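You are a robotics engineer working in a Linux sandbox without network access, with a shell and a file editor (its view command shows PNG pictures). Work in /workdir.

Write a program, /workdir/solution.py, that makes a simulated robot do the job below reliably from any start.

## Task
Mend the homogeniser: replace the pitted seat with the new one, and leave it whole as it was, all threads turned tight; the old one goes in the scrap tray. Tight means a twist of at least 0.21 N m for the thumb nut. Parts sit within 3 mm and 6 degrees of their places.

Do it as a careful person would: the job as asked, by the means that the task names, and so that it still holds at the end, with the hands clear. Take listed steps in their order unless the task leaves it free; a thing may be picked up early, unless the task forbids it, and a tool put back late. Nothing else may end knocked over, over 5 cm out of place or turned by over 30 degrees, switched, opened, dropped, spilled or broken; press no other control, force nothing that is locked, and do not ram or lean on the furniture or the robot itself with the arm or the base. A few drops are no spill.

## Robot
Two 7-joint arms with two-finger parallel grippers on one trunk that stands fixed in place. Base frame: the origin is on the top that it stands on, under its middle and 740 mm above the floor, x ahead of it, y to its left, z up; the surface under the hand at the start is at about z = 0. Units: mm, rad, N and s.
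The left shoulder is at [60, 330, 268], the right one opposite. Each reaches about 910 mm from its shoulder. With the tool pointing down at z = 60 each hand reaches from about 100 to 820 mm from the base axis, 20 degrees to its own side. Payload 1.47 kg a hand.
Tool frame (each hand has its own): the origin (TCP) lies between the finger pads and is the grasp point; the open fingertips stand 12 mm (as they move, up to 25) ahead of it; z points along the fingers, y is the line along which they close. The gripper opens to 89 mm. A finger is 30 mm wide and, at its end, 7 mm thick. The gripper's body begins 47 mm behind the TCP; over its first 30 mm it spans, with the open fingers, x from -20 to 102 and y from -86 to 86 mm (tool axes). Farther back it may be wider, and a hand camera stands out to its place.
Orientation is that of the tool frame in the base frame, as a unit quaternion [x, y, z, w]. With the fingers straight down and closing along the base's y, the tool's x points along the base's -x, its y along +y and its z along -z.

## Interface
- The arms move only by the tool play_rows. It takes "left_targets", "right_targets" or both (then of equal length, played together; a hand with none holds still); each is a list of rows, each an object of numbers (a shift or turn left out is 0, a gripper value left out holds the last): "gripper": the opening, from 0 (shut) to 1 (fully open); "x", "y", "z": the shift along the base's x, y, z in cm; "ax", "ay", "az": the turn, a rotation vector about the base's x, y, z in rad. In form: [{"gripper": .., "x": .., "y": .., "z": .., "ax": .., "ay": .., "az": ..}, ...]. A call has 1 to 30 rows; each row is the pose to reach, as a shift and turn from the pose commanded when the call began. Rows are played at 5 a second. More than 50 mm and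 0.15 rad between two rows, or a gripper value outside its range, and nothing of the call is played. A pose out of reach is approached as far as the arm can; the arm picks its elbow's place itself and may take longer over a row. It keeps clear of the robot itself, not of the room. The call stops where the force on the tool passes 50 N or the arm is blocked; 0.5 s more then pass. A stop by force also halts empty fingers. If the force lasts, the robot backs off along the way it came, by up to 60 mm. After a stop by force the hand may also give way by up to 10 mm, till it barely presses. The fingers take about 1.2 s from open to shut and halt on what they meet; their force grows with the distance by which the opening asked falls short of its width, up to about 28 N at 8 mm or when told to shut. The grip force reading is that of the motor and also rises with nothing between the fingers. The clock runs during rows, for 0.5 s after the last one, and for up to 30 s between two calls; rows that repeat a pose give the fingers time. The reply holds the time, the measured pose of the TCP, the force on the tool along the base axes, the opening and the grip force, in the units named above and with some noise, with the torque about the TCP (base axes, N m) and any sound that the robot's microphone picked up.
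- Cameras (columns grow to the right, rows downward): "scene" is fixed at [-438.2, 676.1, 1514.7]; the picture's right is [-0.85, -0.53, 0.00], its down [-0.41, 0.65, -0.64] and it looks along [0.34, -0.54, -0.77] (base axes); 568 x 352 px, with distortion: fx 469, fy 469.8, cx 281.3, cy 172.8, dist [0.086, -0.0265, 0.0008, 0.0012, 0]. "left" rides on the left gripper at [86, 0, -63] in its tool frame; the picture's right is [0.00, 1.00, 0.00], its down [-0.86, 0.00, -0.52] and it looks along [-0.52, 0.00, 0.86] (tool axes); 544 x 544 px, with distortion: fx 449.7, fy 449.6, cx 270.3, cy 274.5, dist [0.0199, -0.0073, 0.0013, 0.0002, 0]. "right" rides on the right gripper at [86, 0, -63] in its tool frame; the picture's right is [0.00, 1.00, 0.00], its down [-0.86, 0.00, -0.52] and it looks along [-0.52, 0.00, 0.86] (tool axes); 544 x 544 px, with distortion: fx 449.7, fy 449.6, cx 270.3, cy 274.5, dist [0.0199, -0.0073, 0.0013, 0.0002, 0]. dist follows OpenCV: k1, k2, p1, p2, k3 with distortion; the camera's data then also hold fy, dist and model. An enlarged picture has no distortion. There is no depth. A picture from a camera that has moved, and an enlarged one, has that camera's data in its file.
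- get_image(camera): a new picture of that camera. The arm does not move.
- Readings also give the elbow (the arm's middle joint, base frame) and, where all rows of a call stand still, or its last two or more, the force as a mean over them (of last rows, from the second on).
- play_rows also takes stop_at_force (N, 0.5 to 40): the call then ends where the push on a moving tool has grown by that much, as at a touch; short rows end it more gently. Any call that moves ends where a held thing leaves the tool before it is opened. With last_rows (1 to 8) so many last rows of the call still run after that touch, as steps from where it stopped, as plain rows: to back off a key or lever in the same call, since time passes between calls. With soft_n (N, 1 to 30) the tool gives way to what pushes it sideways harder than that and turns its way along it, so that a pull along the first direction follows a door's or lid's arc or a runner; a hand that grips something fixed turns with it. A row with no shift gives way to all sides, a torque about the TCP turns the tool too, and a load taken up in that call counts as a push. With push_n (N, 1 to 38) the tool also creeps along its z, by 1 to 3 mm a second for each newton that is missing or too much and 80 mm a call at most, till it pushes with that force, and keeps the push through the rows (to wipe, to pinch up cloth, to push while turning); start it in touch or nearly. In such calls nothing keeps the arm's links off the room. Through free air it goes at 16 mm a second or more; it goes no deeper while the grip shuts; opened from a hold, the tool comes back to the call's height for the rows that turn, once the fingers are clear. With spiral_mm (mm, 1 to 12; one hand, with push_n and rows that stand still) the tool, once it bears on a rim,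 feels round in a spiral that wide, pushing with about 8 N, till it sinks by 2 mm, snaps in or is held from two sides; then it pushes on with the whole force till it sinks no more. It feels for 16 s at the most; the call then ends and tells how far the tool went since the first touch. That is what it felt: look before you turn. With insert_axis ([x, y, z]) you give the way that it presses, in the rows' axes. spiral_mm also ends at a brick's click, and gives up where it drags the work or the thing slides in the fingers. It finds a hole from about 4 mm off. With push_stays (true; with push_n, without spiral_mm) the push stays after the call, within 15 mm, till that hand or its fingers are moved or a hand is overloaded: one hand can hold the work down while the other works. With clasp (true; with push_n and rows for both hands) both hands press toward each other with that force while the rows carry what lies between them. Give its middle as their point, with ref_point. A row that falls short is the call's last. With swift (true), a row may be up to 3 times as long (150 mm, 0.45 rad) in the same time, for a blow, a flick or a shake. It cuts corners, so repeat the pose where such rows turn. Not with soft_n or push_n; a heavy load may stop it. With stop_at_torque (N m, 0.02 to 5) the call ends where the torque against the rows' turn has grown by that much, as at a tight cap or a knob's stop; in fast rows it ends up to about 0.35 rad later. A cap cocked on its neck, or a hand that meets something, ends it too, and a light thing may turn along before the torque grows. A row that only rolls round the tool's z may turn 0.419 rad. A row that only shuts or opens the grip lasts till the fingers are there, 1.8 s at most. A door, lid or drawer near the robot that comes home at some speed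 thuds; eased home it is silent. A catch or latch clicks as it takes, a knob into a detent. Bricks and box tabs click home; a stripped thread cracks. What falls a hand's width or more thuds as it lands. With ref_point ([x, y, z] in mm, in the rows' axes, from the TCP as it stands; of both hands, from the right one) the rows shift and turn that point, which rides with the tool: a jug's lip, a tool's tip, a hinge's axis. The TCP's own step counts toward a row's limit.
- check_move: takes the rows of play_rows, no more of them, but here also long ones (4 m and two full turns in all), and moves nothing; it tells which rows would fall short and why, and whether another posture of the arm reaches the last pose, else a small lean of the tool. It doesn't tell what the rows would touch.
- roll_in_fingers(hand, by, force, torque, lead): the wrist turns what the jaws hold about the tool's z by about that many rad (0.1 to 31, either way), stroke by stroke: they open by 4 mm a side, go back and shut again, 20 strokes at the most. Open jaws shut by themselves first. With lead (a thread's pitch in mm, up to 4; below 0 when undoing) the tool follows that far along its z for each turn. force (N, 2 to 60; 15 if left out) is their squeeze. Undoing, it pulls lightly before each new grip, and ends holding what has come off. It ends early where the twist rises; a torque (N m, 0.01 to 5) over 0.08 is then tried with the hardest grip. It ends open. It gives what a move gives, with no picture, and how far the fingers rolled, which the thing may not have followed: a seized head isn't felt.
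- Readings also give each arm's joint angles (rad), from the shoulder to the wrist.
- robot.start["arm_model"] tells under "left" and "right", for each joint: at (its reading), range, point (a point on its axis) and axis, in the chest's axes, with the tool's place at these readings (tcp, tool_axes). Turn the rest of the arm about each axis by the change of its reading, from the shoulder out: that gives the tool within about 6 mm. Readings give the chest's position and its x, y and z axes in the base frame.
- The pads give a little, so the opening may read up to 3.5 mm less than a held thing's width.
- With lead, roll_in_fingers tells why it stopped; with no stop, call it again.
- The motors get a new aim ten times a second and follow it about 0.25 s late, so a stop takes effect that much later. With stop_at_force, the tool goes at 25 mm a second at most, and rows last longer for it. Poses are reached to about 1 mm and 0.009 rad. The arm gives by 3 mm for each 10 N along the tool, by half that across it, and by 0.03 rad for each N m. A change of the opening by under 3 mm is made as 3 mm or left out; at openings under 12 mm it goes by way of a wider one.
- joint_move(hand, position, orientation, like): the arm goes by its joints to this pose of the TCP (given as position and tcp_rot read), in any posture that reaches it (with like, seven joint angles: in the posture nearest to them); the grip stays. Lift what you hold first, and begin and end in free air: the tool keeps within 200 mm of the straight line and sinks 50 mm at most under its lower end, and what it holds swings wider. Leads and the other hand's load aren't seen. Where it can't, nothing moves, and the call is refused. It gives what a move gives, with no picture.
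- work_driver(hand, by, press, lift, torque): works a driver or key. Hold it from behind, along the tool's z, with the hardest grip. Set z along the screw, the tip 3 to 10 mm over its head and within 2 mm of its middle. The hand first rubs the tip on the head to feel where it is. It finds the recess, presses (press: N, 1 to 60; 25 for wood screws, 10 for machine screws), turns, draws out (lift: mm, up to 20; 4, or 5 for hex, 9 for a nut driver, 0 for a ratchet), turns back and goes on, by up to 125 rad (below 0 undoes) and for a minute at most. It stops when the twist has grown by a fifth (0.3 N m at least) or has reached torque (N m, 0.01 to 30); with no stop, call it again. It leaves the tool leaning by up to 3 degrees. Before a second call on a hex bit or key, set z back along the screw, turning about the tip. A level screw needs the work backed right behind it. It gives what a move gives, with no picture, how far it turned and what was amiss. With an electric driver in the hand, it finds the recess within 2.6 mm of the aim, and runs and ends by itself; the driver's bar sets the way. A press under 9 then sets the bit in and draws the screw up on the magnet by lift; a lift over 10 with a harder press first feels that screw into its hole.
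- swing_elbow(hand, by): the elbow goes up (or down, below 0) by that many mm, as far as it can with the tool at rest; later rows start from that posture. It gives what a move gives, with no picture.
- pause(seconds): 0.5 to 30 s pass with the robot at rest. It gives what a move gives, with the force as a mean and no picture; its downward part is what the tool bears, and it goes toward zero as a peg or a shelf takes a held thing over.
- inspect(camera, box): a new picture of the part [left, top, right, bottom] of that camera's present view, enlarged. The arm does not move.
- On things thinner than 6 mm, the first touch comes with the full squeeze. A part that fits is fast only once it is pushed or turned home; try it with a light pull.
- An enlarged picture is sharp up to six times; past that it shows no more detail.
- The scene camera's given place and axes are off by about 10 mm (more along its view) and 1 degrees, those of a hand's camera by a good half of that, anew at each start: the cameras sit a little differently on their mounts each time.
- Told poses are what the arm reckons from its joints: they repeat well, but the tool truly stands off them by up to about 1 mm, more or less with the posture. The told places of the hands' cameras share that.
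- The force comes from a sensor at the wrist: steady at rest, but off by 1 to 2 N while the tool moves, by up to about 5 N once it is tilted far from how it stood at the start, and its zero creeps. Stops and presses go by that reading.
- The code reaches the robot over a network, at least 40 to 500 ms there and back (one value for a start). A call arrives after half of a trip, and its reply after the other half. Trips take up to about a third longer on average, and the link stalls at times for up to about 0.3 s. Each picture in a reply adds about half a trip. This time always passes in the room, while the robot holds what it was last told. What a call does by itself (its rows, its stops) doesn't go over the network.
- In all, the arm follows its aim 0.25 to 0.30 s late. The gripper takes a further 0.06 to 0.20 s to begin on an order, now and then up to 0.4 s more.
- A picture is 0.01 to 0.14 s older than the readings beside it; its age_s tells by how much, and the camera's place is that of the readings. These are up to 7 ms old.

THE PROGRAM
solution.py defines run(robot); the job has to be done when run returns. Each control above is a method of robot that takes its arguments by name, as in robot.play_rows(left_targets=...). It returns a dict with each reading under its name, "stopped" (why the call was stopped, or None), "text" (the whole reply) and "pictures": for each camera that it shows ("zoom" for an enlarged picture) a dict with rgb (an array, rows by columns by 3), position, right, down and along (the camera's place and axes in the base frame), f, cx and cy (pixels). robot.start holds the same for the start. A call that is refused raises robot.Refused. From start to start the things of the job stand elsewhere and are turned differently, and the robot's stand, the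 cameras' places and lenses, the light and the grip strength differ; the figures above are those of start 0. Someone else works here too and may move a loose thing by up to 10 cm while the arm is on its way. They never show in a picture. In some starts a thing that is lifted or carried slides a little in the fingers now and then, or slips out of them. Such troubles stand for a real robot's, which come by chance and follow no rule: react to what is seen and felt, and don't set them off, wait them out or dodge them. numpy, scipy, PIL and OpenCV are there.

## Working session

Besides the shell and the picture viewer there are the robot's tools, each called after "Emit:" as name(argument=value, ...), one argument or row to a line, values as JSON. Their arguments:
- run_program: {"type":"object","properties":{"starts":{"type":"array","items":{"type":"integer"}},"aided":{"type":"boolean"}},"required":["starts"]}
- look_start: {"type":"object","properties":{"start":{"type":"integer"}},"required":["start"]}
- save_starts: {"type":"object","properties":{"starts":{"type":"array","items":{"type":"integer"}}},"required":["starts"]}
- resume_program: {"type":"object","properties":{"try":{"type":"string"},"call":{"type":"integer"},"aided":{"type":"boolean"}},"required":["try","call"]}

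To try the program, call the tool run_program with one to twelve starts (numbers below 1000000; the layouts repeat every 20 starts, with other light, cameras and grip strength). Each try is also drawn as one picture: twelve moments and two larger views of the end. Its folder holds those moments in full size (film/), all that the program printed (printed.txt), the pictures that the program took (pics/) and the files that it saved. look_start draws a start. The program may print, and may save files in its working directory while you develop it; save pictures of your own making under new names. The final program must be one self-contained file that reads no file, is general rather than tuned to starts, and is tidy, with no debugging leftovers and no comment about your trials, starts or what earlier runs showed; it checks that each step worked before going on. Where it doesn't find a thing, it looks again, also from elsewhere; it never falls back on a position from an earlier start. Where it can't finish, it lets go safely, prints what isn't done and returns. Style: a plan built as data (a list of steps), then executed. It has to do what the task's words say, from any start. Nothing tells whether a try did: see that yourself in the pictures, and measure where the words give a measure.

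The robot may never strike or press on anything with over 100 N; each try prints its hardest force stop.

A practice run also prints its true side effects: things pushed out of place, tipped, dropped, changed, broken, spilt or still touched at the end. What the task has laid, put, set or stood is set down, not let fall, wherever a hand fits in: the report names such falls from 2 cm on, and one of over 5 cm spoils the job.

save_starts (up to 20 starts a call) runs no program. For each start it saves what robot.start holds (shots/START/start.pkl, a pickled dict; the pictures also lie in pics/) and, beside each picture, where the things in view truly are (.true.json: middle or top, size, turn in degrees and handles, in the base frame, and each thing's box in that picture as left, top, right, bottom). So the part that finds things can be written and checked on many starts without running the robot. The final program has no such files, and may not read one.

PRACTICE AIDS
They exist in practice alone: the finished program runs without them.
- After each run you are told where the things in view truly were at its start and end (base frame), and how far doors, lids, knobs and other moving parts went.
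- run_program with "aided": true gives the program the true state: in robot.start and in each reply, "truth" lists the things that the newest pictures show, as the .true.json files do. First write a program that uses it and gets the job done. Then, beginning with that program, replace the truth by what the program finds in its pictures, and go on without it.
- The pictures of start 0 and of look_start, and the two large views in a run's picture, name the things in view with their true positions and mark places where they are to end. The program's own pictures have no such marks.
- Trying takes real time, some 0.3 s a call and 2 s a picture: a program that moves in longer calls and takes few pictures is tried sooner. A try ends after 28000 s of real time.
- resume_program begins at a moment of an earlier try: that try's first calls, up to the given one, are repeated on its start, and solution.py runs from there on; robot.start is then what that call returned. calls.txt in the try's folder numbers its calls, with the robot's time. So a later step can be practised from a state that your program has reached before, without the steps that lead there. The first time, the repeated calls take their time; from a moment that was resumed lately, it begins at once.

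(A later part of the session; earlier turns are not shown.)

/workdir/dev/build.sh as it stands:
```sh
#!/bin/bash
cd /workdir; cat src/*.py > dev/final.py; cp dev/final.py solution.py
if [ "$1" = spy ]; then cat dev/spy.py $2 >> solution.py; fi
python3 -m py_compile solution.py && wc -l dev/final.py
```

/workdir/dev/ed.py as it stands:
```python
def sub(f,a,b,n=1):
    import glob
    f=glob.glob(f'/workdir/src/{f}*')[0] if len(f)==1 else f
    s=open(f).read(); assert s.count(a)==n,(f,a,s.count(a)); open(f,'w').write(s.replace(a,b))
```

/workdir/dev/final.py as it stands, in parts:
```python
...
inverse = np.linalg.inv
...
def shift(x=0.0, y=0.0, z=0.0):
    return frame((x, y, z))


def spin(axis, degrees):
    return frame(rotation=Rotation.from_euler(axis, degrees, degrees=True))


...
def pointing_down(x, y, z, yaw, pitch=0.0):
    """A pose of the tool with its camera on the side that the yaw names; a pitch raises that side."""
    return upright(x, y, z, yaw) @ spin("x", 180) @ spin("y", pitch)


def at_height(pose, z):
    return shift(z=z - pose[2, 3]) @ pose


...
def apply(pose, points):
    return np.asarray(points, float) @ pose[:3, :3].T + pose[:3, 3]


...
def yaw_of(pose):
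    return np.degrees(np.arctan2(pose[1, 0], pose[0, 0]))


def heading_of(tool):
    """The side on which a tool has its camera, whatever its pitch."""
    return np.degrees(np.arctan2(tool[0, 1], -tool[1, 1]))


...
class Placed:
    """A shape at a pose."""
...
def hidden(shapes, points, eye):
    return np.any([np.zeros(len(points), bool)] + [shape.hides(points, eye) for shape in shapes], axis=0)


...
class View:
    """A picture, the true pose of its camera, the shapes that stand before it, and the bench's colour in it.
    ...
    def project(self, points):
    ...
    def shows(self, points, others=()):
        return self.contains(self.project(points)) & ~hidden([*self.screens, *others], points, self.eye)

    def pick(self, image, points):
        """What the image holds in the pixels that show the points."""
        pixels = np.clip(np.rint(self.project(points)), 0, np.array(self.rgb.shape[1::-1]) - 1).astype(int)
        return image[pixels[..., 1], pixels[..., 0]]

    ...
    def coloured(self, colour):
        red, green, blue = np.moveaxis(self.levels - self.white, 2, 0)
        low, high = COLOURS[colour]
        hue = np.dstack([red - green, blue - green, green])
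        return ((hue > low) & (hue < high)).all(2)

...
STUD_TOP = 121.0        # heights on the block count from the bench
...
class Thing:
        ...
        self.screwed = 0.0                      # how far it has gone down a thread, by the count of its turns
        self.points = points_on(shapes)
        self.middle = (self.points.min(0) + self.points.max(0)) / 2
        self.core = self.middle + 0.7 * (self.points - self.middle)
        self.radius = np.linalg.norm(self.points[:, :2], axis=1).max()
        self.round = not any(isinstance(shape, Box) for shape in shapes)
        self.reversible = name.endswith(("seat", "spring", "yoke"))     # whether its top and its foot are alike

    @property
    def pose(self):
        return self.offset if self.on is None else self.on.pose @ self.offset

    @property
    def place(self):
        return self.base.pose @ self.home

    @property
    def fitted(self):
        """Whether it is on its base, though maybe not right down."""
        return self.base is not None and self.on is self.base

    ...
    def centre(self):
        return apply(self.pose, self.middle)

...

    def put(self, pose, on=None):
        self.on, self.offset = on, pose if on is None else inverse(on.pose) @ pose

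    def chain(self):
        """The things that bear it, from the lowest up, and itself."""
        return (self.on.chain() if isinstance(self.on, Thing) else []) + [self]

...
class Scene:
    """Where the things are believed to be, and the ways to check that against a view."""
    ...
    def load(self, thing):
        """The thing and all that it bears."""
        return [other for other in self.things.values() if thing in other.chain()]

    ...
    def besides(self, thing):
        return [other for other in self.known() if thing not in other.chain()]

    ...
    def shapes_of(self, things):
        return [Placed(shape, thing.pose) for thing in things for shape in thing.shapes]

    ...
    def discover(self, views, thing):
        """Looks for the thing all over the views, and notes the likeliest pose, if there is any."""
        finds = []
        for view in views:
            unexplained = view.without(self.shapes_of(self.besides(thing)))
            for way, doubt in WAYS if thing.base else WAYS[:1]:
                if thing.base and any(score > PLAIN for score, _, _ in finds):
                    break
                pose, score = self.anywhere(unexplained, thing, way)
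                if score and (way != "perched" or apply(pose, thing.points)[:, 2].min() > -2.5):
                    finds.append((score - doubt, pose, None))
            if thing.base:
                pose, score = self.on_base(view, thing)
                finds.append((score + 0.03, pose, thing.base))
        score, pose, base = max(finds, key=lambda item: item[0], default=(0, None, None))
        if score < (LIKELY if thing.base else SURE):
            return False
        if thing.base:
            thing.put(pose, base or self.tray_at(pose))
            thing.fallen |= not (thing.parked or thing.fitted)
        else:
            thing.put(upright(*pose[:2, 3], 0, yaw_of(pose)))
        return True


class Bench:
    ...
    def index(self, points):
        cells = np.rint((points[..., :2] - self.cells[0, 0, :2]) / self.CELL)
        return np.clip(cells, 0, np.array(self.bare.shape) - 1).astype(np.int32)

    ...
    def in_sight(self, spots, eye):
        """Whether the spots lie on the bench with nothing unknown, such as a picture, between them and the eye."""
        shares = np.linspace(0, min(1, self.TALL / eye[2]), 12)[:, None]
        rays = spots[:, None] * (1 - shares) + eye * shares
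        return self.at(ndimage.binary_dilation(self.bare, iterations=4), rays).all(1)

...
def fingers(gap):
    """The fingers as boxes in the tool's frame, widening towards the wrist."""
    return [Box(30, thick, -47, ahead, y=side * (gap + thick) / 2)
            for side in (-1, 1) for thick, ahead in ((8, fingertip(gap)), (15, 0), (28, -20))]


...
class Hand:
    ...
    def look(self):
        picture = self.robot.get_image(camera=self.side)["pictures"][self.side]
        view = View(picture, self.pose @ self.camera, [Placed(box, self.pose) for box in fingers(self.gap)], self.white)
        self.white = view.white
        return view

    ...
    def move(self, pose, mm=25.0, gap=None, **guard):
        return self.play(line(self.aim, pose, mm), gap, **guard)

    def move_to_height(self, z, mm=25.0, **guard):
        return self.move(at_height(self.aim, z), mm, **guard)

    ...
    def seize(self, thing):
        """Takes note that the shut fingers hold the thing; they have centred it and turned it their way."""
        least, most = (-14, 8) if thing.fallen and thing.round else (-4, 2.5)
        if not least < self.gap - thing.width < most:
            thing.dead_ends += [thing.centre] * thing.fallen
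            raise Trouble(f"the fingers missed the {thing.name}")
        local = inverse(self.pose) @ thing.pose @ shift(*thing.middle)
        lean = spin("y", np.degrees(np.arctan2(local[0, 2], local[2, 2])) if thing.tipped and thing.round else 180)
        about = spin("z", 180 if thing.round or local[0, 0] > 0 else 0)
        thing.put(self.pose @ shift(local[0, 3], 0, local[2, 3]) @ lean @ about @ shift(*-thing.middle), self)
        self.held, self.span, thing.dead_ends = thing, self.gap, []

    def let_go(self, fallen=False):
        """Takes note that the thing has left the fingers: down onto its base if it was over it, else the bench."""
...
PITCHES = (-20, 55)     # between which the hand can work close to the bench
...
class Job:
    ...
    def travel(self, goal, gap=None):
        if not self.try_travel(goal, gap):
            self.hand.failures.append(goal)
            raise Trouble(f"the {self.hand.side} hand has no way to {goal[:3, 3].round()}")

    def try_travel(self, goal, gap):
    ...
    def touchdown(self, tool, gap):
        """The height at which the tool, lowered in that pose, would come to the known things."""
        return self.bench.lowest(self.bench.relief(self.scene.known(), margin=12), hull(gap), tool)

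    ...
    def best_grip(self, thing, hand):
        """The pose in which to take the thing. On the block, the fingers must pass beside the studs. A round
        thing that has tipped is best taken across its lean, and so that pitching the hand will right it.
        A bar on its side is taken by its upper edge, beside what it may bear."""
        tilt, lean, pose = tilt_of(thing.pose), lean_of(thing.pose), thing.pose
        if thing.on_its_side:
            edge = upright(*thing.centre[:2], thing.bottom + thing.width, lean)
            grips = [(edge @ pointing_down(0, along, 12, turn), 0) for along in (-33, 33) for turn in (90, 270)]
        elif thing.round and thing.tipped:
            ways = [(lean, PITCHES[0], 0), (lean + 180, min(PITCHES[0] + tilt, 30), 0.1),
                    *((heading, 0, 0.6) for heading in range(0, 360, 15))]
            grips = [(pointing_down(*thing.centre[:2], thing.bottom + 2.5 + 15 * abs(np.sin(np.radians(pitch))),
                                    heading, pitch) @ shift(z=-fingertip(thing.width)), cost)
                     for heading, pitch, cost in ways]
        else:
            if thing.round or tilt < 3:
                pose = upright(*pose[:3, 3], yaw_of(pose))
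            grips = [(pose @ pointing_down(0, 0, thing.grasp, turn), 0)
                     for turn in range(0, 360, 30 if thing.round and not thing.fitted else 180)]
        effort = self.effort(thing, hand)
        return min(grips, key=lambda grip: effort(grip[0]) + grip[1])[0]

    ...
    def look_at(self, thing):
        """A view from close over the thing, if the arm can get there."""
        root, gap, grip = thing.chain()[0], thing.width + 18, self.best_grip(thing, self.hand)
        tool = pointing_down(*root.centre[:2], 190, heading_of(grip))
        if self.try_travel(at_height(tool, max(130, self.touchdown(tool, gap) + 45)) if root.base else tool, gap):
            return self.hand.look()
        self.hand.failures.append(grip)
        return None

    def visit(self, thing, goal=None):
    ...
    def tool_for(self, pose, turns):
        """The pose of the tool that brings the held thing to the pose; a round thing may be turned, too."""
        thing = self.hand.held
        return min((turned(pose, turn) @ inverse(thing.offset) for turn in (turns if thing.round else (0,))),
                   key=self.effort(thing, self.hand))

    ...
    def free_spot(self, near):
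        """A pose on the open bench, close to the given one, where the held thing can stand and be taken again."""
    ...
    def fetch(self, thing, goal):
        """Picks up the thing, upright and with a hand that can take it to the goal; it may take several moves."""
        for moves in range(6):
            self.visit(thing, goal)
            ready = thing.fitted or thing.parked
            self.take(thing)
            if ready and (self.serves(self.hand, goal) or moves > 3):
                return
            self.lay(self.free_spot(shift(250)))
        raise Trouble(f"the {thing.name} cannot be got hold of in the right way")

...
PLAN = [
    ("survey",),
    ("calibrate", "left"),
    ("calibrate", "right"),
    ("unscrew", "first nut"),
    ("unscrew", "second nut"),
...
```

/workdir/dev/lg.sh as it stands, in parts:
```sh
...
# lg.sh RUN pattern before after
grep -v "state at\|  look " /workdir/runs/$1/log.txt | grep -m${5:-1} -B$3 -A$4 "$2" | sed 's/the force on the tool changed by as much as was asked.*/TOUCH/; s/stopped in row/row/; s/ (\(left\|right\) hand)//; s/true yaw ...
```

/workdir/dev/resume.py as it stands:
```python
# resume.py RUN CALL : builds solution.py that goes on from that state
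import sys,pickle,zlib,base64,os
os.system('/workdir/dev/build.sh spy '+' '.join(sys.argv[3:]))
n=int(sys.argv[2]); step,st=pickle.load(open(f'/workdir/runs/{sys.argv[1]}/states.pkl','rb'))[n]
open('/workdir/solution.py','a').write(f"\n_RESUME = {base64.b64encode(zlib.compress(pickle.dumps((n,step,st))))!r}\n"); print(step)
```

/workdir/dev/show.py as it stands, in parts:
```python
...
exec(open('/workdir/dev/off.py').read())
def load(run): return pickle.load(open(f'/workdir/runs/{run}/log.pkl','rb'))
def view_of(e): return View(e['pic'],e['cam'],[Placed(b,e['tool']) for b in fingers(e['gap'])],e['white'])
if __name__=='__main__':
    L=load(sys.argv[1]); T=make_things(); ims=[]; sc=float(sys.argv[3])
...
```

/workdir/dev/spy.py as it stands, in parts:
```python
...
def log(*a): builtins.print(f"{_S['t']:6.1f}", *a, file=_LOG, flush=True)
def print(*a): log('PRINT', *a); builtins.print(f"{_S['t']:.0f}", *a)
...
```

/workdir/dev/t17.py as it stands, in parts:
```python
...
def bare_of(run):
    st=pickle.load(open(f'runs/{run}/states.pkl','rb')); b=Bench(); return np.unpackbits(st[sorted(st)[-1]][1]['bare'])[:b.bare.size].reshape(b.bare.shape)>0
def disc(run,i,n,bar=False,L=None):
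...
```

Emit:
resume_program(
  try="045_start94",
  call=334,
  aided=false,
)

```text
start 94: the program ran to its end; ended at 1218 s after 377 calls; force stops 0; side effects: none; picture: runs/046_start94/film.png
truly, at the start (base frame, mm): homogeniser block middle [361.0, 216.0, 61.0], turned -65.0 degrees; new seat middle [333.0, 449.0, 13.0], turned -86.0 degrees; valve guide middle [361.0, 216.0, 44.0], turned -65.0 degrees; valve plunger middle [361.0, 216.0, 77.0], turned -65.0 degrees; yoke middle [361.0, 216.0, 100.0], turned -65.0 degrees; thumb nut middle [344.0, 252.0, 114.0], turned -65.0 degrees; thumb nut middle [378.0, 179.0, 114.0], turned -65.0 degrees; scrap top [312.0, -304.0, 4.0], turned -81.0 degrees; leaflet middle [581.0, -11.0, 133.0], turned -94.0 degrees; spares tray middle [341.0, 450.0, 9.0], turned -86.0 degrees; glove pack middle [635.0, 520.0, 38.0], turned -90.0 degrees; scrap tray middle [312.0, -304.0, 9.0], turned -81.0 degrees
truly, at the end (base frame, mm): homogeniser block middle [361.0, 216.0, 61.0], turned -65.0 degrees; new seat middle [361.0, 215.0, 33.0], turned 174.0 degrees; valve guide middle [296.0, 150.0, 14.0], turned -72.0 degrees; valve spring middle [361.0, 171.0, 42.0], turned 69.0 degrees; yoke middle [201.0, 59.0, 6.0], turned -65.0 degrees; thumb nut middle [257.0, 208.0, 9.0], turned 132.0 degrees; pitted seat middle [307.0, -306.0, 13.0], turned -172.0 degrees; scrap top [313.0, -304.0, 4.0], turned -81.0 degrees; spares tray middle [341.0, 450.0, 9.0], turned -86.0 degrees
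777 fit guide: the spring is nowhere to be seen
846 fit guide: the spring is nowhere to be seen
915 fit guide: the spring is nowhere to be seen
990 fit guide: the spring is nowhere to be seen
1061 fit guide: the spring is nowhere to be seen
1102 fit guide: the fingers met something on their way to the spring
1139 fit guide: the fingers met something on their way to the spring
1207 fit guide: the spring is nowhere to be seen
1218 Not done: fit guide; fit plunger; fit spring; fit yoke
```

```bash
cd /workdir; grep -v "state at\|CHECK" runs/046_start94/log.txt | sed "s/\['head pan.*//" | tr -s ' ' | cut -c1-150 | sed -n 1,110p
```

```text
 0.0 STEP fit guide cpu 1
 0.0 STEP take_off guide cpu 1
 688.2 #336 l play1 [361.5,216.0,189.7] h-65 F[-0.1,0.1,0.8] Tz0.0 g56.4 J[23,-27,-2,149,-1,58,-43] 
 688.2 look 0
 688.2 see block 0.81 (361.1,215.7,0.0 y-65.1 t0.0) 
 688.2 see guide 0.31 (308.1,152.7,0.0 y-88.9 t0.0) 
 688.2 see guide 0.24 (292.3,144.4,19.0 y-71.7 t90.0) 
 688.2 see guide 0.33 (299.8,153.2,-4.5 y-61.1 t3.3) 
 688.2 see guide 0.00 
 704.2 #339 l play19 [321.6,216.3,259.6] h0 F[-0.2,-0.3,0.2] Tz0.02 g88.3 J[10,-64,19,164,9,55,19] 
 704.2 look 1
 704.2 see guide 0.36 (303.4,153.7,-0.0 y-61.1 t0.0) 
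 704.2 see guide 0.20 (290.7,152.6,19.0 y-78.0 t90.0) 
 704.2 see guide 0.33 (306.3,149.5,10.1 y-59.1 t9.4) 
 704.2 see guide 0.00 
 716.5 #342 l play18 [303.8,153.9,130.3] h-61 F[-0.3,-0.1,0.9] Tz0.01 g56.4 J[29,-25,8,158,5,47,-29] 
 716.5 look 2
 716.5 see guide 0.52 (296.6,150.6,-0.0 y-71.7 t0.0) 
 716.5 see guide 0.33 (290.9,140.2,19.0 y-71.5 t90.0) 
 716.5 see guide 0.58 (295.2,151.6,-2.4 y-71.9 t1.9) 
 716.5 see guide 0.00 
 730.3 #345 l play3 [297.0,151.3,150.4] h-72 F[-0.3,0.2,0.8] Tz0.0 g25.7 J[31,-29,6,158,4,51,-38] 
 730.3 look 3
 730.3 see guide 0.80 (296.6,149.8,-0.0 y-71.7 t0.0) 
 730.3 see plunger 0.90 (296.8,149.8,9.7 y-71.7 t0.0) 
 733.0 #348 l play2 [296.4,150.0,147.2] h-72 F[-0.4,0.2,1.2] Tz0.01 g38.4 J[31,-29,6,158,4,51,-37] 
 733.0 look 4
 733.0 see guide 0.95 (295.9,150.1,-0.0 y-71.7 t0.0) 
 733.0 see plunger 0.91 (296.0,150.1,9.2 y-71.7 t0.0) 
 733.0 see spring 0.00 
 733.0 see spring 0.00 
 733.0 see spring 0.00 
 733.0 see spring 0.64 (361.0,171.6,27.6 y-71.7 t1.9) 
 733.0 see spring 0.00 
 741.4 #351 l play25 [360.8,172.2,188.7] h18 F[-0.3,0.2,1.1] Tz0.01 g38.4 J[10,-24,17,146,8,57,39] 
 741.4 look 5
 741.4 see spring 0.00 
 741.4 see spring 0.00 
 741.4 see spring 0.35 (354.8,166.3,31.1 y68.0 t18.1) 
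 741.4 see spring 0.00 
 745.8 #354 l play8 [320.8,172.3,259.4] h-0 F[-0.3,-0.1,0.3] Tz0.02 g88.7 J[19,-56,19,160,3,53,32] 
 745.8 look 6
 745.8 see spring 0.00 
 745.8 see spring 0.00 
 745.8 see spring 0.00 
 745.8 see spring 0.00 
 749.6 #357 l play8 [321.0,302.1,319.8] h-0 F[-0.1,0.0,0.1] Tz0.01 g88.7 J[12,-68,-2,157,-7,67,12] 
 749.6 look 7
 749.6 see spring 0.00 
 749.6 see spring 0.00 
 749.6 see spring 0.33 (376.6,186.6,112.8 y149.2 t54.2) 
 749.6 see spring 0.00 
 754.8 #360 l play14 [320.8,42.2,319.5] h-0 F[-0.1,0.1,0.3] Tz0.0 g88.7 J[13,-38,36,136,4,58,45] 
 754.8 look 8
 754.8 see spring 0.00 
 754.8 see spring 0.00 
 754.8 see spring 0.00 
 754.8 see spring 0.00 
 758.6 #363 l play9 [421.4,172.7,319.8] h-0 F[-0.2,0.0,0.2] Tz0.01 g88.7 J[8,-36,17,141,0,51,24] 
 758.6 look 9
 758.6 see spring 0.10 (575.0,400.1,-2.0 y-71.7 t0.0) 
 758.6 see spring 0.12 (571.7,413.7,10.0 y-104.4 t90.0) 
 758.6 see spring 0.37 (380.3,184.6,131.0 y119.5 t94.4) 
 758.6 see spring 0.00 
 763.2 #366 l play9 [299.8,130.4,419.6] h-0 F[-0.1,0.1,0.2] Tz0.0 g88.7 J[14,-50,22,129,4,77,31] 
 763.2 look 10
 763.2 see spring 0.03 (564.4,400.3,-2.0 y-71.7 t0.0) 
 763.2 see spring 0.11 (570.9,412.9,10.0 y88.7 t90.0) 
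 763.2 see spring 0.00 
 763.2 see spring 0.00 
 768.2 #369 l play14 [299.9,-129.2,420.7] h0 F[0.2,0.0,0.4] Tz0.0 g88.7 J[-30,-10,95,89,-13,80,67] 
 768.2 look 11
 768.2 see spring 0.00 
 768.2 see spring 0.00 
 768.2 see spring 0.00 
 768.2 see spring 0.00 
 776.3 #372 l play30 [336.2,450.9,419.8] h-0 F[-0.4,0.2,0.4] Tz-0.01 g88.7 J[1,-55,-17,133,-9,75,-12] 
 777.3 #373 l play1 [330.2,470.3,420.5] h-0 F[0.0,0.0,0.3] Tz0.0 g88.7 J[1,-55,-20,132,-10,76,-15] 
 777.3 look 12
 777.3 see spring 0.00 
 777.3 see spring 0.00 
 777.3 see spring 0.00 
 777.3 see spring 0.00 
 777.3 PRINT fit guide: the spring is nowhere to be seen
 777.3 STEP free_hand cpu 40
 783.1 #390 l play1 [330.3,470.1,420.3] h-0 F[0.0,0.0,0.4] Tz0.0 g88.7 J[1,-55,-20,132,-10,76,-14] 
 784.1 #391 l play1 [330.3,470.0,420.3] h-0 F[-0.1,-0.1,0.5] Tz0.0 g88.7 J[1,-55,-20,132,-10,76,-14] 
 785.1 #392 l play1 [330.3,470.0,420.3] h-0 F[-0.1,0.0,0.4] Tz0.0 g88.7 J[1,-55,-20,132,-10,76,-14] 
 785.1 STEP fit guide cpu 40
 785.1 STEP take_off guide cpu 40
 791.6 #394 l play27 [295.7,150.1,130.3] h-72 F[-0.5,0.3,0.9] Tz0.0 g55.5 J[40,-26,-3,159,-2,47,-33] 
 791.6 look 13
 791.6 see guide 0.94 (296.0,150.0,-0.0 y-71.8 t0.0) 
 793.7 #397 l play2 [295.8,150.0,147.9] h-72 F[-0.3,0.3,0.9] Tz0.0 g25.7 J[40,-29,-2,158,-2,51,-33] 
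 793.7 look 14
 793.7 see guide 0.90 (296.3,149.7,-0.0 y-71.7 t0.0) 
 793.7 see plunger 0.83 (296.4,149.8,9.3 y-71.7 t0.0) 
 800.6 #400 l play25 [361.6,172.2,188.6] h18 F[-0.4,0.2,1.2] Tz0.0 g38.8 J[18,-23,9,146,4,57,43] 
 800.6 look 15
 800.6 see spring 0.00 
 800.6 see spring 0.00 
 800.6 see spring 0.31 (355.4,161.6,34.5 y48.5 t43.3) 
 800.6 see spring 0.00 
 805.0 #403 l play8 [321.1,172.0,259.9] h0 F[-0.3,0.5,0.2] Tz-0.02 g88.3 J[26,-54,13,160,-5,53,38] 
 805.0 look 16
 805.0 see spring 0.00 
 805.0 see spring 0.00 
 805.0 see spring 0.91 (361.6,169.8,31.1 y89.0 t3.2) 
 805.0 see spring 0.00 
 809.4 #406 l play10 [360.9,171.3,187.6] h29 F[-0.2,0.3,0.8] Tz0.0 g39.7 J[16,-23,12,146,5,57,53] 
```

```bash
cd /workdir; cat > /tmp/d.py <<'E'
import pickle,numpy as np,cv2,sys
sys.path.insert(0,'/workdir/dev')
import final as F
run='046_start94'
S=pickle.load(open(f'runs/{run}/log.pkl','rb')); ST=pickle.load(open(f'runs/{run}/states.pkl','rb')); st=ST[sorted(ST)[0]][1]
def setup(s):
    sc=F.Scene(); sc.bench.bare=np.unpackbits(st['bare'])[:150000].reshape(300,500)>0
    for n,(on,pose) in s['belief'].items(): sc.things[n].on=None; sc.things[n].offset=pose
    for n,(on,pose) in s['belief'].items():
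        if on and on!='HAND': sc.things[n].put(pose,sc.things[on])
    v=F.View(s['pic'],s['cam'],[F.Placed(b,s['tool']) for b in F.fingers(s['gap'])],s['white'])
    return sc,v
if __name__=='__main__':
  ims=[]
  for k in (4,5,6,8,9,16):
    sc,v=setup(S[k]); p=np.array([[361,171,41.6]])
    print(k,v.eye.round(),sc.bench.in_sight(p*(1,1,0),v.eye),v.pick(v.coloured('blue'),p),v.shows(p),v.pick(v.levels-v.white,p).round(2))
    im=np.ascontiguousarray(S[k]['pic']['rgb'][...,::-1]).astype(np.uint8); m=v.coloured('blue'); im[m^F.ndimage.binary_erosion(m)]=(0,255,255)
    cv2.circle(im,tuple(v.project(p)[0].round().astype(int).tolist()),2,(0,0,255),-1); ims.append(im)
  cv2.imwrite('/tmp/v.png',np.vstack([np.hstack(ims[:3]),np.hstack(ims[3:])]))
E
python3 /tmp/d.py
```

```text
4 [325.  68. 220.] [ True] [ True] [ True] [[-1.24 -0.97 -0.41]]
5 [443. 201. 262.] [ True] [False] [ True] [[-0.45 -0.47 -0.47]]
6 [368. 173. 363.] [ True] [False] [ True] [[-0.82 -0.86 -0.85]]
8 [369.  43. 423.] [ True] [ True] [ True] [[-1.02 -0.93 -0.63]]
9 [469. 174. 423.] [ True] [ True] [ True] [[-1.31 -1.25 -1.02]]
16 [369. 174. 363.] [ True] [False] [ True] [[-0.79 -0.83 -0.83]]
```

View /tmp/v.png

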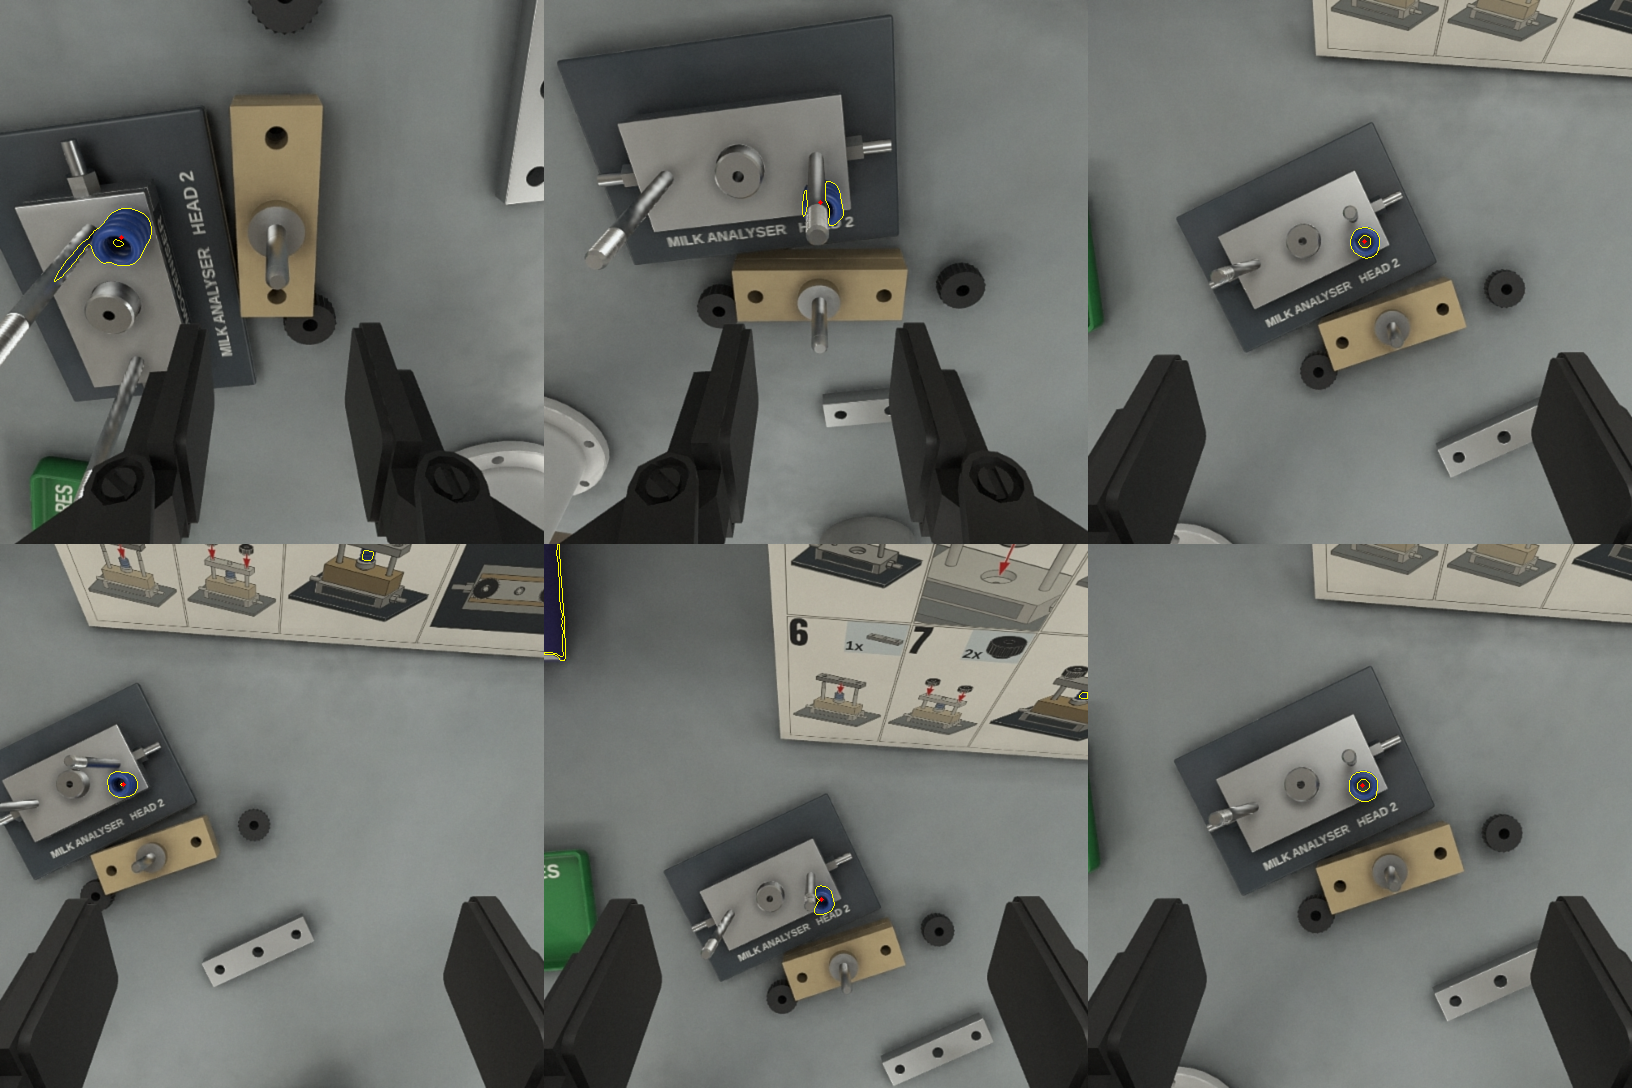

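```bash
cd /workdir; cat > /tmp/e.py <<'E'
import sys; sys.path.insert(0,'/workdir/dev')
from ed import sub
sub('6','''        elif thing.round and thing.tipped:
            ways = [(lean, PITCHES[0], 0), (lean + 180, min(PITCHES[0] + tilt, 30), 0.1),
                    *((heading, 0, 0.6) for heading in range(0, 360, 15))]
''','''        elif thing.round and thing.astray:
            ways = [(heading, pitch, 0.6 + abs(pitch) / 60) for heading in range(0, 360, 15) for pitch in (0, -20, 30)]
            if thing.tipped:
                ways += [(lean, PITCHES[0], 0), (lean + 180, min(PITCHES[0] + tilt, 30), 0.1)]
''')
sub('3','''    def put(self, pose, on=None):''','''    @property
    def astray(self):
        return not (self.parked or self.fitted)

    def put(self, pose, on=None):''')
sub('4','''            thing.fallen |= not (thing.parked or thing.fitted)''','''            thing.fallen |= thing.astray''')
sub('6','''            ready = thing.fitted or thing.parked
''','''            ready = not thing.astray
''')
sub('5','''if thing.tipped and thing.round else 180)''','''if thing.round and thing.astray else 180)''')
sub('6','''        """A view from close over the thing, if the arm can get there."""
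        root, gap, grip = thing.chain()[0], thing.width + 18, self.best_grip(thing, self.hand)
        tool = pointing_down(*root.centre[:2], 190, heading_of(grip))
        if self.try_travel(at_height(tool, max(130, self.touchdown(tool, gap) + 45)) if root.base else tool, gap):
            return self.hand.look()
        self.hand.failures.append(grip)
        return None
''','''        """A view from close over the thing, if the arm can get there; a fallen one is seen from its open side."""
        hand, root, gap, grip = self.hand, thing.chain()[0], thing.width + 18, self.best_grip(thing, self.hand)
        others, effort = self.scene.shapes_of(self.scene.besides(thing)), self.effort(thing, hand)

        def station(turn):
            tool = pointing_down(*root.centre[:2], 190, heading_of(grip) + turn)
            return at_height(tool, max(130, self.touchdown(tool, gap) + 45)) if root.base else tool

        def cost(turn):
            covered = hidden(others, apply(thing.pose, thing.core), (station(turn) @ hand.camera)[:3, 3]).mean()
            return effort(station(turn)) + 4 * covered + abs(turn) / 180

        if self.try_travel(station(min(range(-180, 180, 30), key=cost) if thing.fallen else 0), gap):
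            return hand.look()
        hand.failures.append(grip)
        return None
''')
E
python3 /tmp/e.py; grep -n "tipped" src/*.py; python3 dev/resume.py 045_start94 334; echo "_EXTRA = ([], 4)" >> solution.py; awk 'length>120' dev/final.py
```

```text
src/3_things.py:52:    def tipped(self):
src/6_job.py:108:        thing that has tipped is best taken across its lean, and so that pitching the hand will right it.
src/6_job.py:116:            if thing.tipped:
1554 dev/final.py
('fit', 'guide')
```

Emit:
resume_program(
  try="045_start94",
  call=334,
  aided=false,
)

```text
start 94: the program ran to its end; ended at 995 s after 147 calls; force stops 0; side effects: none; picture: runs/047_start94/film.png
truly, at the start (base frame, mm): homogeniser block middle [361.0, 216.0, 61.0], turned -65.0 degrees; new seat middle [333.0, 449.0, 13.0], turned -86.0 degrees; valve guide middle [361.0, 216.0, 44.0], turned -65.0 degrees; valve plunger middle [361.0, 216.0, 77.0], turned -65.0 degrees; yoke middle [361.0, 216.0, 100.0], turned -65.0 degrees; thumb nut middle [344.0, 252.0, 114.0], turned -65.0 degrees; thumb nut middle [378.0, 179.0, 114.0], turned -65.0 degrees; scrap top [312.0, -304.0, 4.0], turned -81.0 degrees; leaflet middle [581.0, -11.0, 133.0], turned -94.0 degrees; spares tray middle [341.0, 450.0, 9.0], turned -86.0 degrees; glove pack middle [635.0, 520.0, 38.0], turned -90.0 degrees; scrap tray middle [312.0, -304.0, 9.0], turned -81.0 degrees
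truly, at the end (base frame, mm): homogeniser block middle [361.0, 216.0, 61.0], turned -65.0 degrees; valve guide middle [362.0, 215.0, 44.0], turned -65.0 degrees; valve plunger middle [362.0, 215.0, 77.0], turned -71.0 degrees; yoke middle [361.0, 216.0, 100.0], turned -65.0 degrees; thumb nut middle [257.0, 208.0, 9.0], turned 132.0 degrees; pitted seat middle [307.0, -306.0, 13.0], turned -172.0 degrees; scrap top [313.0, -304.0, 4.0], turned -81.0 degrees; spares tray middle [341.0, 450.0, 9.0], turned -86.0 degrees
762 fit guide: the fingers met something on their way to the spring
814 fit guide: the fingers met something on their way to the spring
995 The homogeniser is mended.
```

```bash
cd /workdir; grep -v "state at\|CHECK\|  look " runs/047_start94/log.txt | sed "s/\['head pan.*//; s/the force on the tool changed by as much as was asked.*/TOUCH/; s/stopped in row/row/" | tr -s ' ' | cut -c1-150 | sed -n 18,125p
```

```text
 723.5 see guide 0.92 (296.2,149.9,-0.0 y-71.8 t0.0) 
 723.5 see plunger 0.91 (296.3,149.9,9.5 y-71.8 t0.0) 
 723.5 see spring 0.00 
 723.5 see spring 0.00 
 723.5 see spring 0.00 
 723.5 see spring 0.68 (360.8,170.9,31.1 y-111.9 t11.0) 
 723.5 see spring 0.00 
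 732.3 #348 l play26 [330.1,620.8,400.0] h0 F[-0.2,0.1,1.0] Tz0.01 g38.4 J[-4,-18,-35,103,-10,92,-37] 
 739.7 #350 r play30 [352.2,-28.6,248.2] h-11 F[-0.3,-0.7,-0.1] Tz-0.02 g38.8 J[-19,-21,58,124,19,69,41] 
 742.9 #351 r play12 [359.9,169.1,187.9] h-15 F[-0.3,-0.4,0.0] Tz-0.01 g38.8 J[15,36,58,92,-33,70,94] 
 742.9 see spring 0.00 
 742.9 see spring 0.00 
 742.9 see spring 0.66 (359.5,170.5,27.6 y-111.8 t0.9) 
 742.9 see spring 0.00 
 746.0 #354 r play1 [359.2,170.7,188.1] h-15 F[-0.5,-0.6,-0.2] Tz-0.01 g38.8 J[15,37,58,91,-33,70,94] 
 746.0 see spring 0.00 
 746.0 see spring 0.00 
 746.0 see spring 0.70 (364.8,169.2,31.1 y-172.1 t10.2) 
 746.0 see spring 0.00 
 751.8 #357 r play16 [362.5,168.5,188.5] h45 F[-0.6,-0.7,0.0] Tz-0.01 g45.0 J[10,43,67,90,-40,74,38] 
 753.0 #358 r play2 [362.3,169.0,154.8] h45 F[-0.4,-0.5,0.2] Tz-0.01 g45.0 J[10,45,66,93,-43,71,40] 
 759.8 #359 r play30 [361.7,169.6,80.6] h45 F[-0.4,-0.5,-0.1] Tz-0.01 g45.0 J[12,51,61,96,-49,63,43] 
 761.5 #360 r play9 [362.4,169.4,74.7] h45 F[-0.9,-0.9,0.2] Tz-0.01 g45.0 J[12,51,60,97,-49,62,43] row 5 (right hand): TOUCH
 761.5 PRINT fit guide: the fingers met something on their way to the spring
 761.5 STEP free_hand cpu 32
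 762.7 #361 r play1 [362.3,169.3,74.7] h45 F[-0.5,-0.6,-0.2] Tz-0.02 g56.7 J[12,51,60,96,-49,63,43] 
 763.7 #362 r play1 [362.3,169.3,74.7] h45 F[-0.6,-0.7,-0.1] Tz-0.01 g56.7 J[12,51,60,96,-49,63,43] 
 766.5 #363 r play10 [361.9,168.9,190.1] h45 F[-0.5,-0.6,-0.2] Tz-0.02 g56.7 J[10,43,68,90,-41,74,38] 
 766.5 STEP fit guide cpu 32
 766.5 STEP take_off guide cpu 32
 773.7 #365 r play30 [337.7,-403.3,347.6] h12 F[-0.6,-0.4,-0.5] Tz-0.02 g56.7 J[-105,72,140,125,-42,114,27] 
 776.7 #366 r play11 [329.3,-620.5,400.2] h-0 F[-0.4,-0.5,-0.2] Tz-0.01 g56.7 J[-111,69,134,97,-57,127,6] 
 778.6 #367 r swin0 [329.4,-620.0,400.0] h-0 F[-0.4,-0.2,-0.2] Tz-0.02 g56.7 J[-163,25,132,103,-18,94,-30] ['right hand out of reach, approached as fa
 784.9 #369 l play26 [296.3,149.4,130.3] h-72 F[-0.2,0.5,1.1] Tz0.01 g56.4 J[31,-26,6,159,4,47,-37] 
 784.9 see guide 0.88 (296.1,149.7,-0.0 y-71.7 t0.0) 
 787.1 #372 l play2 [296.3,149.7,148.1] h-72 F[-0.1,0.5,1.2] Tz0.0 g25.7 J[31,-29,6,158,4,51,-37] 
 787.1 see guide 0.97 (296.2,150.1,-0.0 y-71.7 t0.0) 
 787.1 see plunger 0.86 (296.3,150.2,9.1 y-71.7 t0.0) 
 793.3 #375 l play19 [362.5,169.8,188.3] h0 F[-0.4,0.2,1.0] Tz0.0 g38.4 J[13,-23,14,146,6,57,23] 
 793.3 see spring 0.00 
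 793.3 see spring 0.00 
 793.3 see spring 0.57 (372.6,172.4,37.8 y-172.1 t65.5) 
 793.3 see spring 0.00 
 798.4 #378 l play8 [362.1,170.5,188.5] h-30 F[-0.2,0.4,1.3] Tz0.0 g38.4 J[18,-23,9,146,4,56,-6] 
 798.4 see spring 0.00 
 798.4 see spring 0.00 
 798.4 see spring 0.70 (359.6,170.6,27.6 y-172.1 t0.7) 
 798.4 see spring 0.00 
 804.0 #381 l play12 [360.2,170.9,188.4] h15 F[-0.2,0.2,1.1] Tz0.0 g45.6 J[11,-24,16,146,8,57,36] 
 805.3 #382 l play2 [359.9,171.3,155.0] h15 F[-0.2,0.2,1.1] Tz0.01 g45.6 J[11,-21,17,149,7,50,37] 
 812.1 #383 l play30 [360.0,171.1,80.7] h15 F[-0.1,0.5,1.2] Tz0.0 g45.6 J[10,-10,19,155,5,35,39] 
 813.8 #384 l play10 [360.0,170.9,74.4] h15 F[-0.3,0.3,1.7] Tz-0.01 g45.6 J[10,-8,19,155,5,33,39] row 5 (left hand): TOUCH
 813.8 PRINT fit guide: the fingers met something on their way to the spring
 813.8 STEP free_hand cpu 37
 815.3 #385 l play1 [360.0,170.9,74.5] h15 F[0.2,0.2,1.2] Tz0.0 g57.7 J[9,-8,19,155,5,33,40] 
 816.3 #386 l play1 [360.0,170.9,74.5] h15 F[0.0,0.3,1.2] Tz0.0 g57.7 J[9,-8,19,155,5,33,40] 
 819.1 #387 l play10 [359.6,171.1,189.5] h15 F[-0.4,0.3,0.9] Tz0.0 g57.7 J[11,-24,16,146,8,57,37] 
 819.1 STEP fit guide cpu 37
 819.1 STEP take_off guide cpu 37
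 824.9 #389 l play23 [296.5,150.4,129.6] h-72 F[-0.4,0.4,1.4] Tz0.0 g57.7 J[32,-27,6,160,4,47,-37] 
 824.9 see guide 0.87 (296.2,150.0,-0.0 y-71.7 t0.0) 
 827.1 #392 l play2 [296.3,150.4,147.5] h-72 F[-0.2,0.6,1.0] Tz0.0 g25.7 J[32,-29,6,158,4,50,-37] 
 827.1 see guide 0.85 (296.3,149.8,-0.0 y-71.7 t0.0) 
 827.1 see plunger 0.85 (296.4,149.8,9.3 y-71.7 t0.0) 
 832.0 #395 l play13 [360.1,171.2,189.2] h-30 F[-0.2,0.3,1.1] Tz0.0 g38.4 J[19,-23,8,146,4,57,-5] 
 832.0 see spring 0.00 
 832.0 see spring 0.00 
 832.0 see spring 0.70 (364.2,168.3,31.1 y108.5 t10.2) 
 832.0 see spring 0.00 
 835.6 #398 l play1 [362.9,170.0,188.6] h-30 F[-0.4,0.2,0.9] Tz0.0 g38.4 J[19,-23,8,146,4,57,-5] 
 835.6 see spring 0.00 
 835.6 see spring 0.00 
 835.6 see spring 0.69 (364.8,168.8,31.1 y-171.9 t10.9) 
 835.6 see spring 0.00 
 842.0 #401 l play16 [352.2,163.6,188.7] h30 F[-0.6,-0.2,0.2] Tz-0.02 g45.6 J[0,-42,45,158,0,43,70] 
 843.6 #402 l play4 [352.9,163.8,92.5] h30 F[-0.6,-0.2,0.4] Tz-0.01 g45.6 J[-16,-30,65,164,-6,23,83] 
 847.0 #403 l play13 [352.9,163.9,61.8] h30 F[-0.3,-0.2,0.4] Tz0.01 g45.6 J[-29,-27,78,164,-10,16,89] 
 849.0 #404 l play1 [352.9,163.8,61.9] h30 F[-0.3,-0.3,0.6] Tz0.01 g20.5 J[-29,-27,78,164,-10,16,89] 
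 853.8 #405 l play20 [352.5,163.6,159.7] h30 F[-0.4,-0.2,-0.1] Tz0.0 g20.5 J[-2,-39,49,161,-1,37,73] 
 860.2 #408 l play24 [432.6,344.8,59.6] h-30 F[0.1,0.6,-0.1] Tz-0.03 g20.5 J[68,-15,-76,164,13,1,-53] 
 860.2 see spring 0.86 (438.0,340.9,27.7 y-29.7 t9.1) HELD
 862.3 #410 l play3 [432.6,344.7,42.2] h-30 F[0.0,0.2,0.1] Tz-0.01 g20.5 J[85,-16,-93,164,15,-3,-56] 
 864.2 #411 l play8 [432.9,345.0,34.0] h-30 F[0.0,0.4,0.5] Tz-0.02 g20.5 J[92,-17,-101,163,15,-5,-56] row 5 (left hand): TOUCH
 865.8 #412 l play1 [432.8,345.0,34.0] h-30 F[-0.1,0.5,0.3] Tz-0.02 g39.1 J[92,-17,-101,163,15,-5,-56] 
 867.4 #413 l play4 [432.8,344.7,74.0] h-30 F[0.0,0.6,0.3] Tz-0.03 g39.1 J[54,-16,-63,164,10,5,-50] 
 870.8 #415 l play10 [440.3,340.5,129.9] h-0 F[-0.1,0.5,0.9] Tz-0.01 g39.1 J[19,-9,-21,144,-5,45,2] 
 870.8 see spring 0.76 (437.6,341.2,-2.0 y-30.0 t0.0) 
 870.8 see spring 0.00 
 877.9 #418 l play25 [296.7,150.2,129.9] h-72 F[0.0,0.3,0.9] Tz0.0 g56.4 J[47,-27,-10,160,-6,47,-30] 
 877.9 see guide 0.98 (296.2,150.5,-0.0 y-71.7 t0.0) 
 879.9 #421 l play1 [296.7,150.1,129.5] h-72 F[-0.3,0.5,0.9] Tz0.0 g56.4 J[47,-27,-10,160,-6,47,-30] 
 880.9 #422 l play1 [296.3,150.0,111.0] h-72 F[-0.4,0.5,0.9] Tz0.0 g56.4 J[47,-24,-10,161,-6,42,-30] 
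 887.7 #423 l play30 [296.4,151.1,36.9] h-72 F[-0.2,0.5,1.1] Tz0.0 g56.4 J[47,-8,-11,165,-4,23,-32] 
 889.9 #424 l play1 [296.5,151.1,37.0] h-72 F[-0.2,0.3,1.1] Tz0.0 g38.1 J[47,-8,-11,164,-4,23,-32] 
 892.1 #425 l play7 [296.7,150.9,67.6] h-72 F[-0.1,0.2,-1.2] Tz0.0 g38.1 J[47,-16,-10,164,-6,31,-31] 
 895.4 #427 l play11 [361.3,216.3,164.7] h-65 F[-0.5,0.3,-1.0] Tz0.0 g38.1 J[40,-26,-19,152,-10,53,-36] 
 895.4 see block 0.93 (361.3,215.6,0.0 y-65.1 t0.0) 
 895.4 see guide 0.96 (361.1,215.7,126.7 y-65.5 t0.4) HELD
 897.6 #429 l play1 [361.7,216.8,165.1] h-65 F[-0.2,0.4,-1.0] Tz0.0 g38.1 J[40,-26,-19,152,-10,53,-36] 
 904.4 #430 l play30 [361.2,216.3,91.3] h-65 F[-0.2,0.8,-1.0] Tz0.0 g38.1 J[40,-16,-21,158,-8,37,-38] 
 907.5 #431 l play13 [361.7,216.5,68.0] h-65 F[-0.1,0.8,0.1] Tz0.0 g38.1 J[41,-11,-22,159,-7,31,-39] row 12 (left hand): TOUCH
 908.9 #432 l play1 [361.8,216.4,68.0] h-65 F[-0.1,0.6,1.2] Tz0.0 g56.7 J[41,-11,-22,159,-7,31,-39] 
 910.5 #433 l play4 [362.1,216.7,107.6] h-65 F[0.0,0.8,0.9] Tz-0.01 g56.7 J[39,-18,-20,157,-9,40,-38] 
 912.2 #435 l play3 [361.5,216.3,189.9] h-65 F[0.0,0.6,1.1] Tz-0.01 g56.7 J[38,-28,-17,149,-9,58,-37] 
 912.2 see block 0.87 (361.3,215.9,0.0 y-65.1 t0.0) 
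 912.2 see guide 0.97 (361.9,215.6,29.6 y-64.9 t0.2) 
 912.2 STEP fit plunger cpu 46
 915.4 #438 l play1 [361.5,216.4,189.7] h-65 F[0.0,0.6,1.0] Tz-0.01 g25.7 J[38,-28,-17,149,-9,58,-36] 
```

```bash
cd /workdir; cat > /tmp/e.py <<'E'
import sys; sys.path.insert(0,'/workdir/dev')
from ed import sub
sub('6','0.6 + abs(pitch) / 60) for','0.6 + abs(pitch) / 200) for')
sub('6','''            ways = [(heading, pitch, 0.6 + abs(pitch) / 200) for heading in range(0, 360, 15) for pitch in (0, -20, 30)]
''','''            ways = [(side, pitch, 0.6 + abs(pitch) / 200) for side in range(0, 360, 15) for pitch in (0, -20, 30)]
''')
E
python3 /tmp/e.py
cat > /tmp/x.py <<'E'

def _toss(job, name):
    thing = job.things[name]; hand0 = job.hand
    if _S.get('tossed'): return
    job.fetch(thing, thing.place); hand = job.hand; _S['tossed'] = True
    key = int(round(job.block.pose[1, 3] / 10)); rng = np.random.default_rng(abs(key) + 5); kind = abs(key) % 2
    if kind == 0:
        off = (rng.uniform(-25, 25), rng.choice([-1, 1]) * rng.uniform(12, 40))
        job.travel(at_height(job.block.pose @ shift(*off), STUD_TOP + 7) @ spin('z', yaw_of(inverse(thing.place) @ job.tool_for(thing.place, (0,)) @ thing.offset)) @ inverse(thing.offset))
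    else:
        off = rng.choice([-1, 1]) * 42; spot = job.free_spot(shift(330, 100 * hand.sign)); tool = shift(z=45) @ spot @ inverse(thing.offset)
        job.travel(tool); hand.move(tool @ spin('x', off))
    hand.let_go(fallen=True); hand.grip(80); hand.move_to_height(230); hand.move(pointing_down(*hand.aim[:2, 3], 260, heading_of(hand.aim))); hand.look()
    print('tossed', kind, np.round(off), [(n[6:], t['tilt'], np.round(t['centre']).astype(int).tolist()) for n in ('valve guide', 'valve plunger', 'valve spring') for t in _S['truth'][n]])
Job.toss = _toss
PLAN.insert(PLAN.index(('fit', 'guide')), ('toss', 'guide'))
del PLAN[PLAN.index(('fit', 'yoke')):]
E
dev/build.sh spy /tmp/x.py; awk 'length>120' dev/final.py
```

```text
1554 dev/final.py
```

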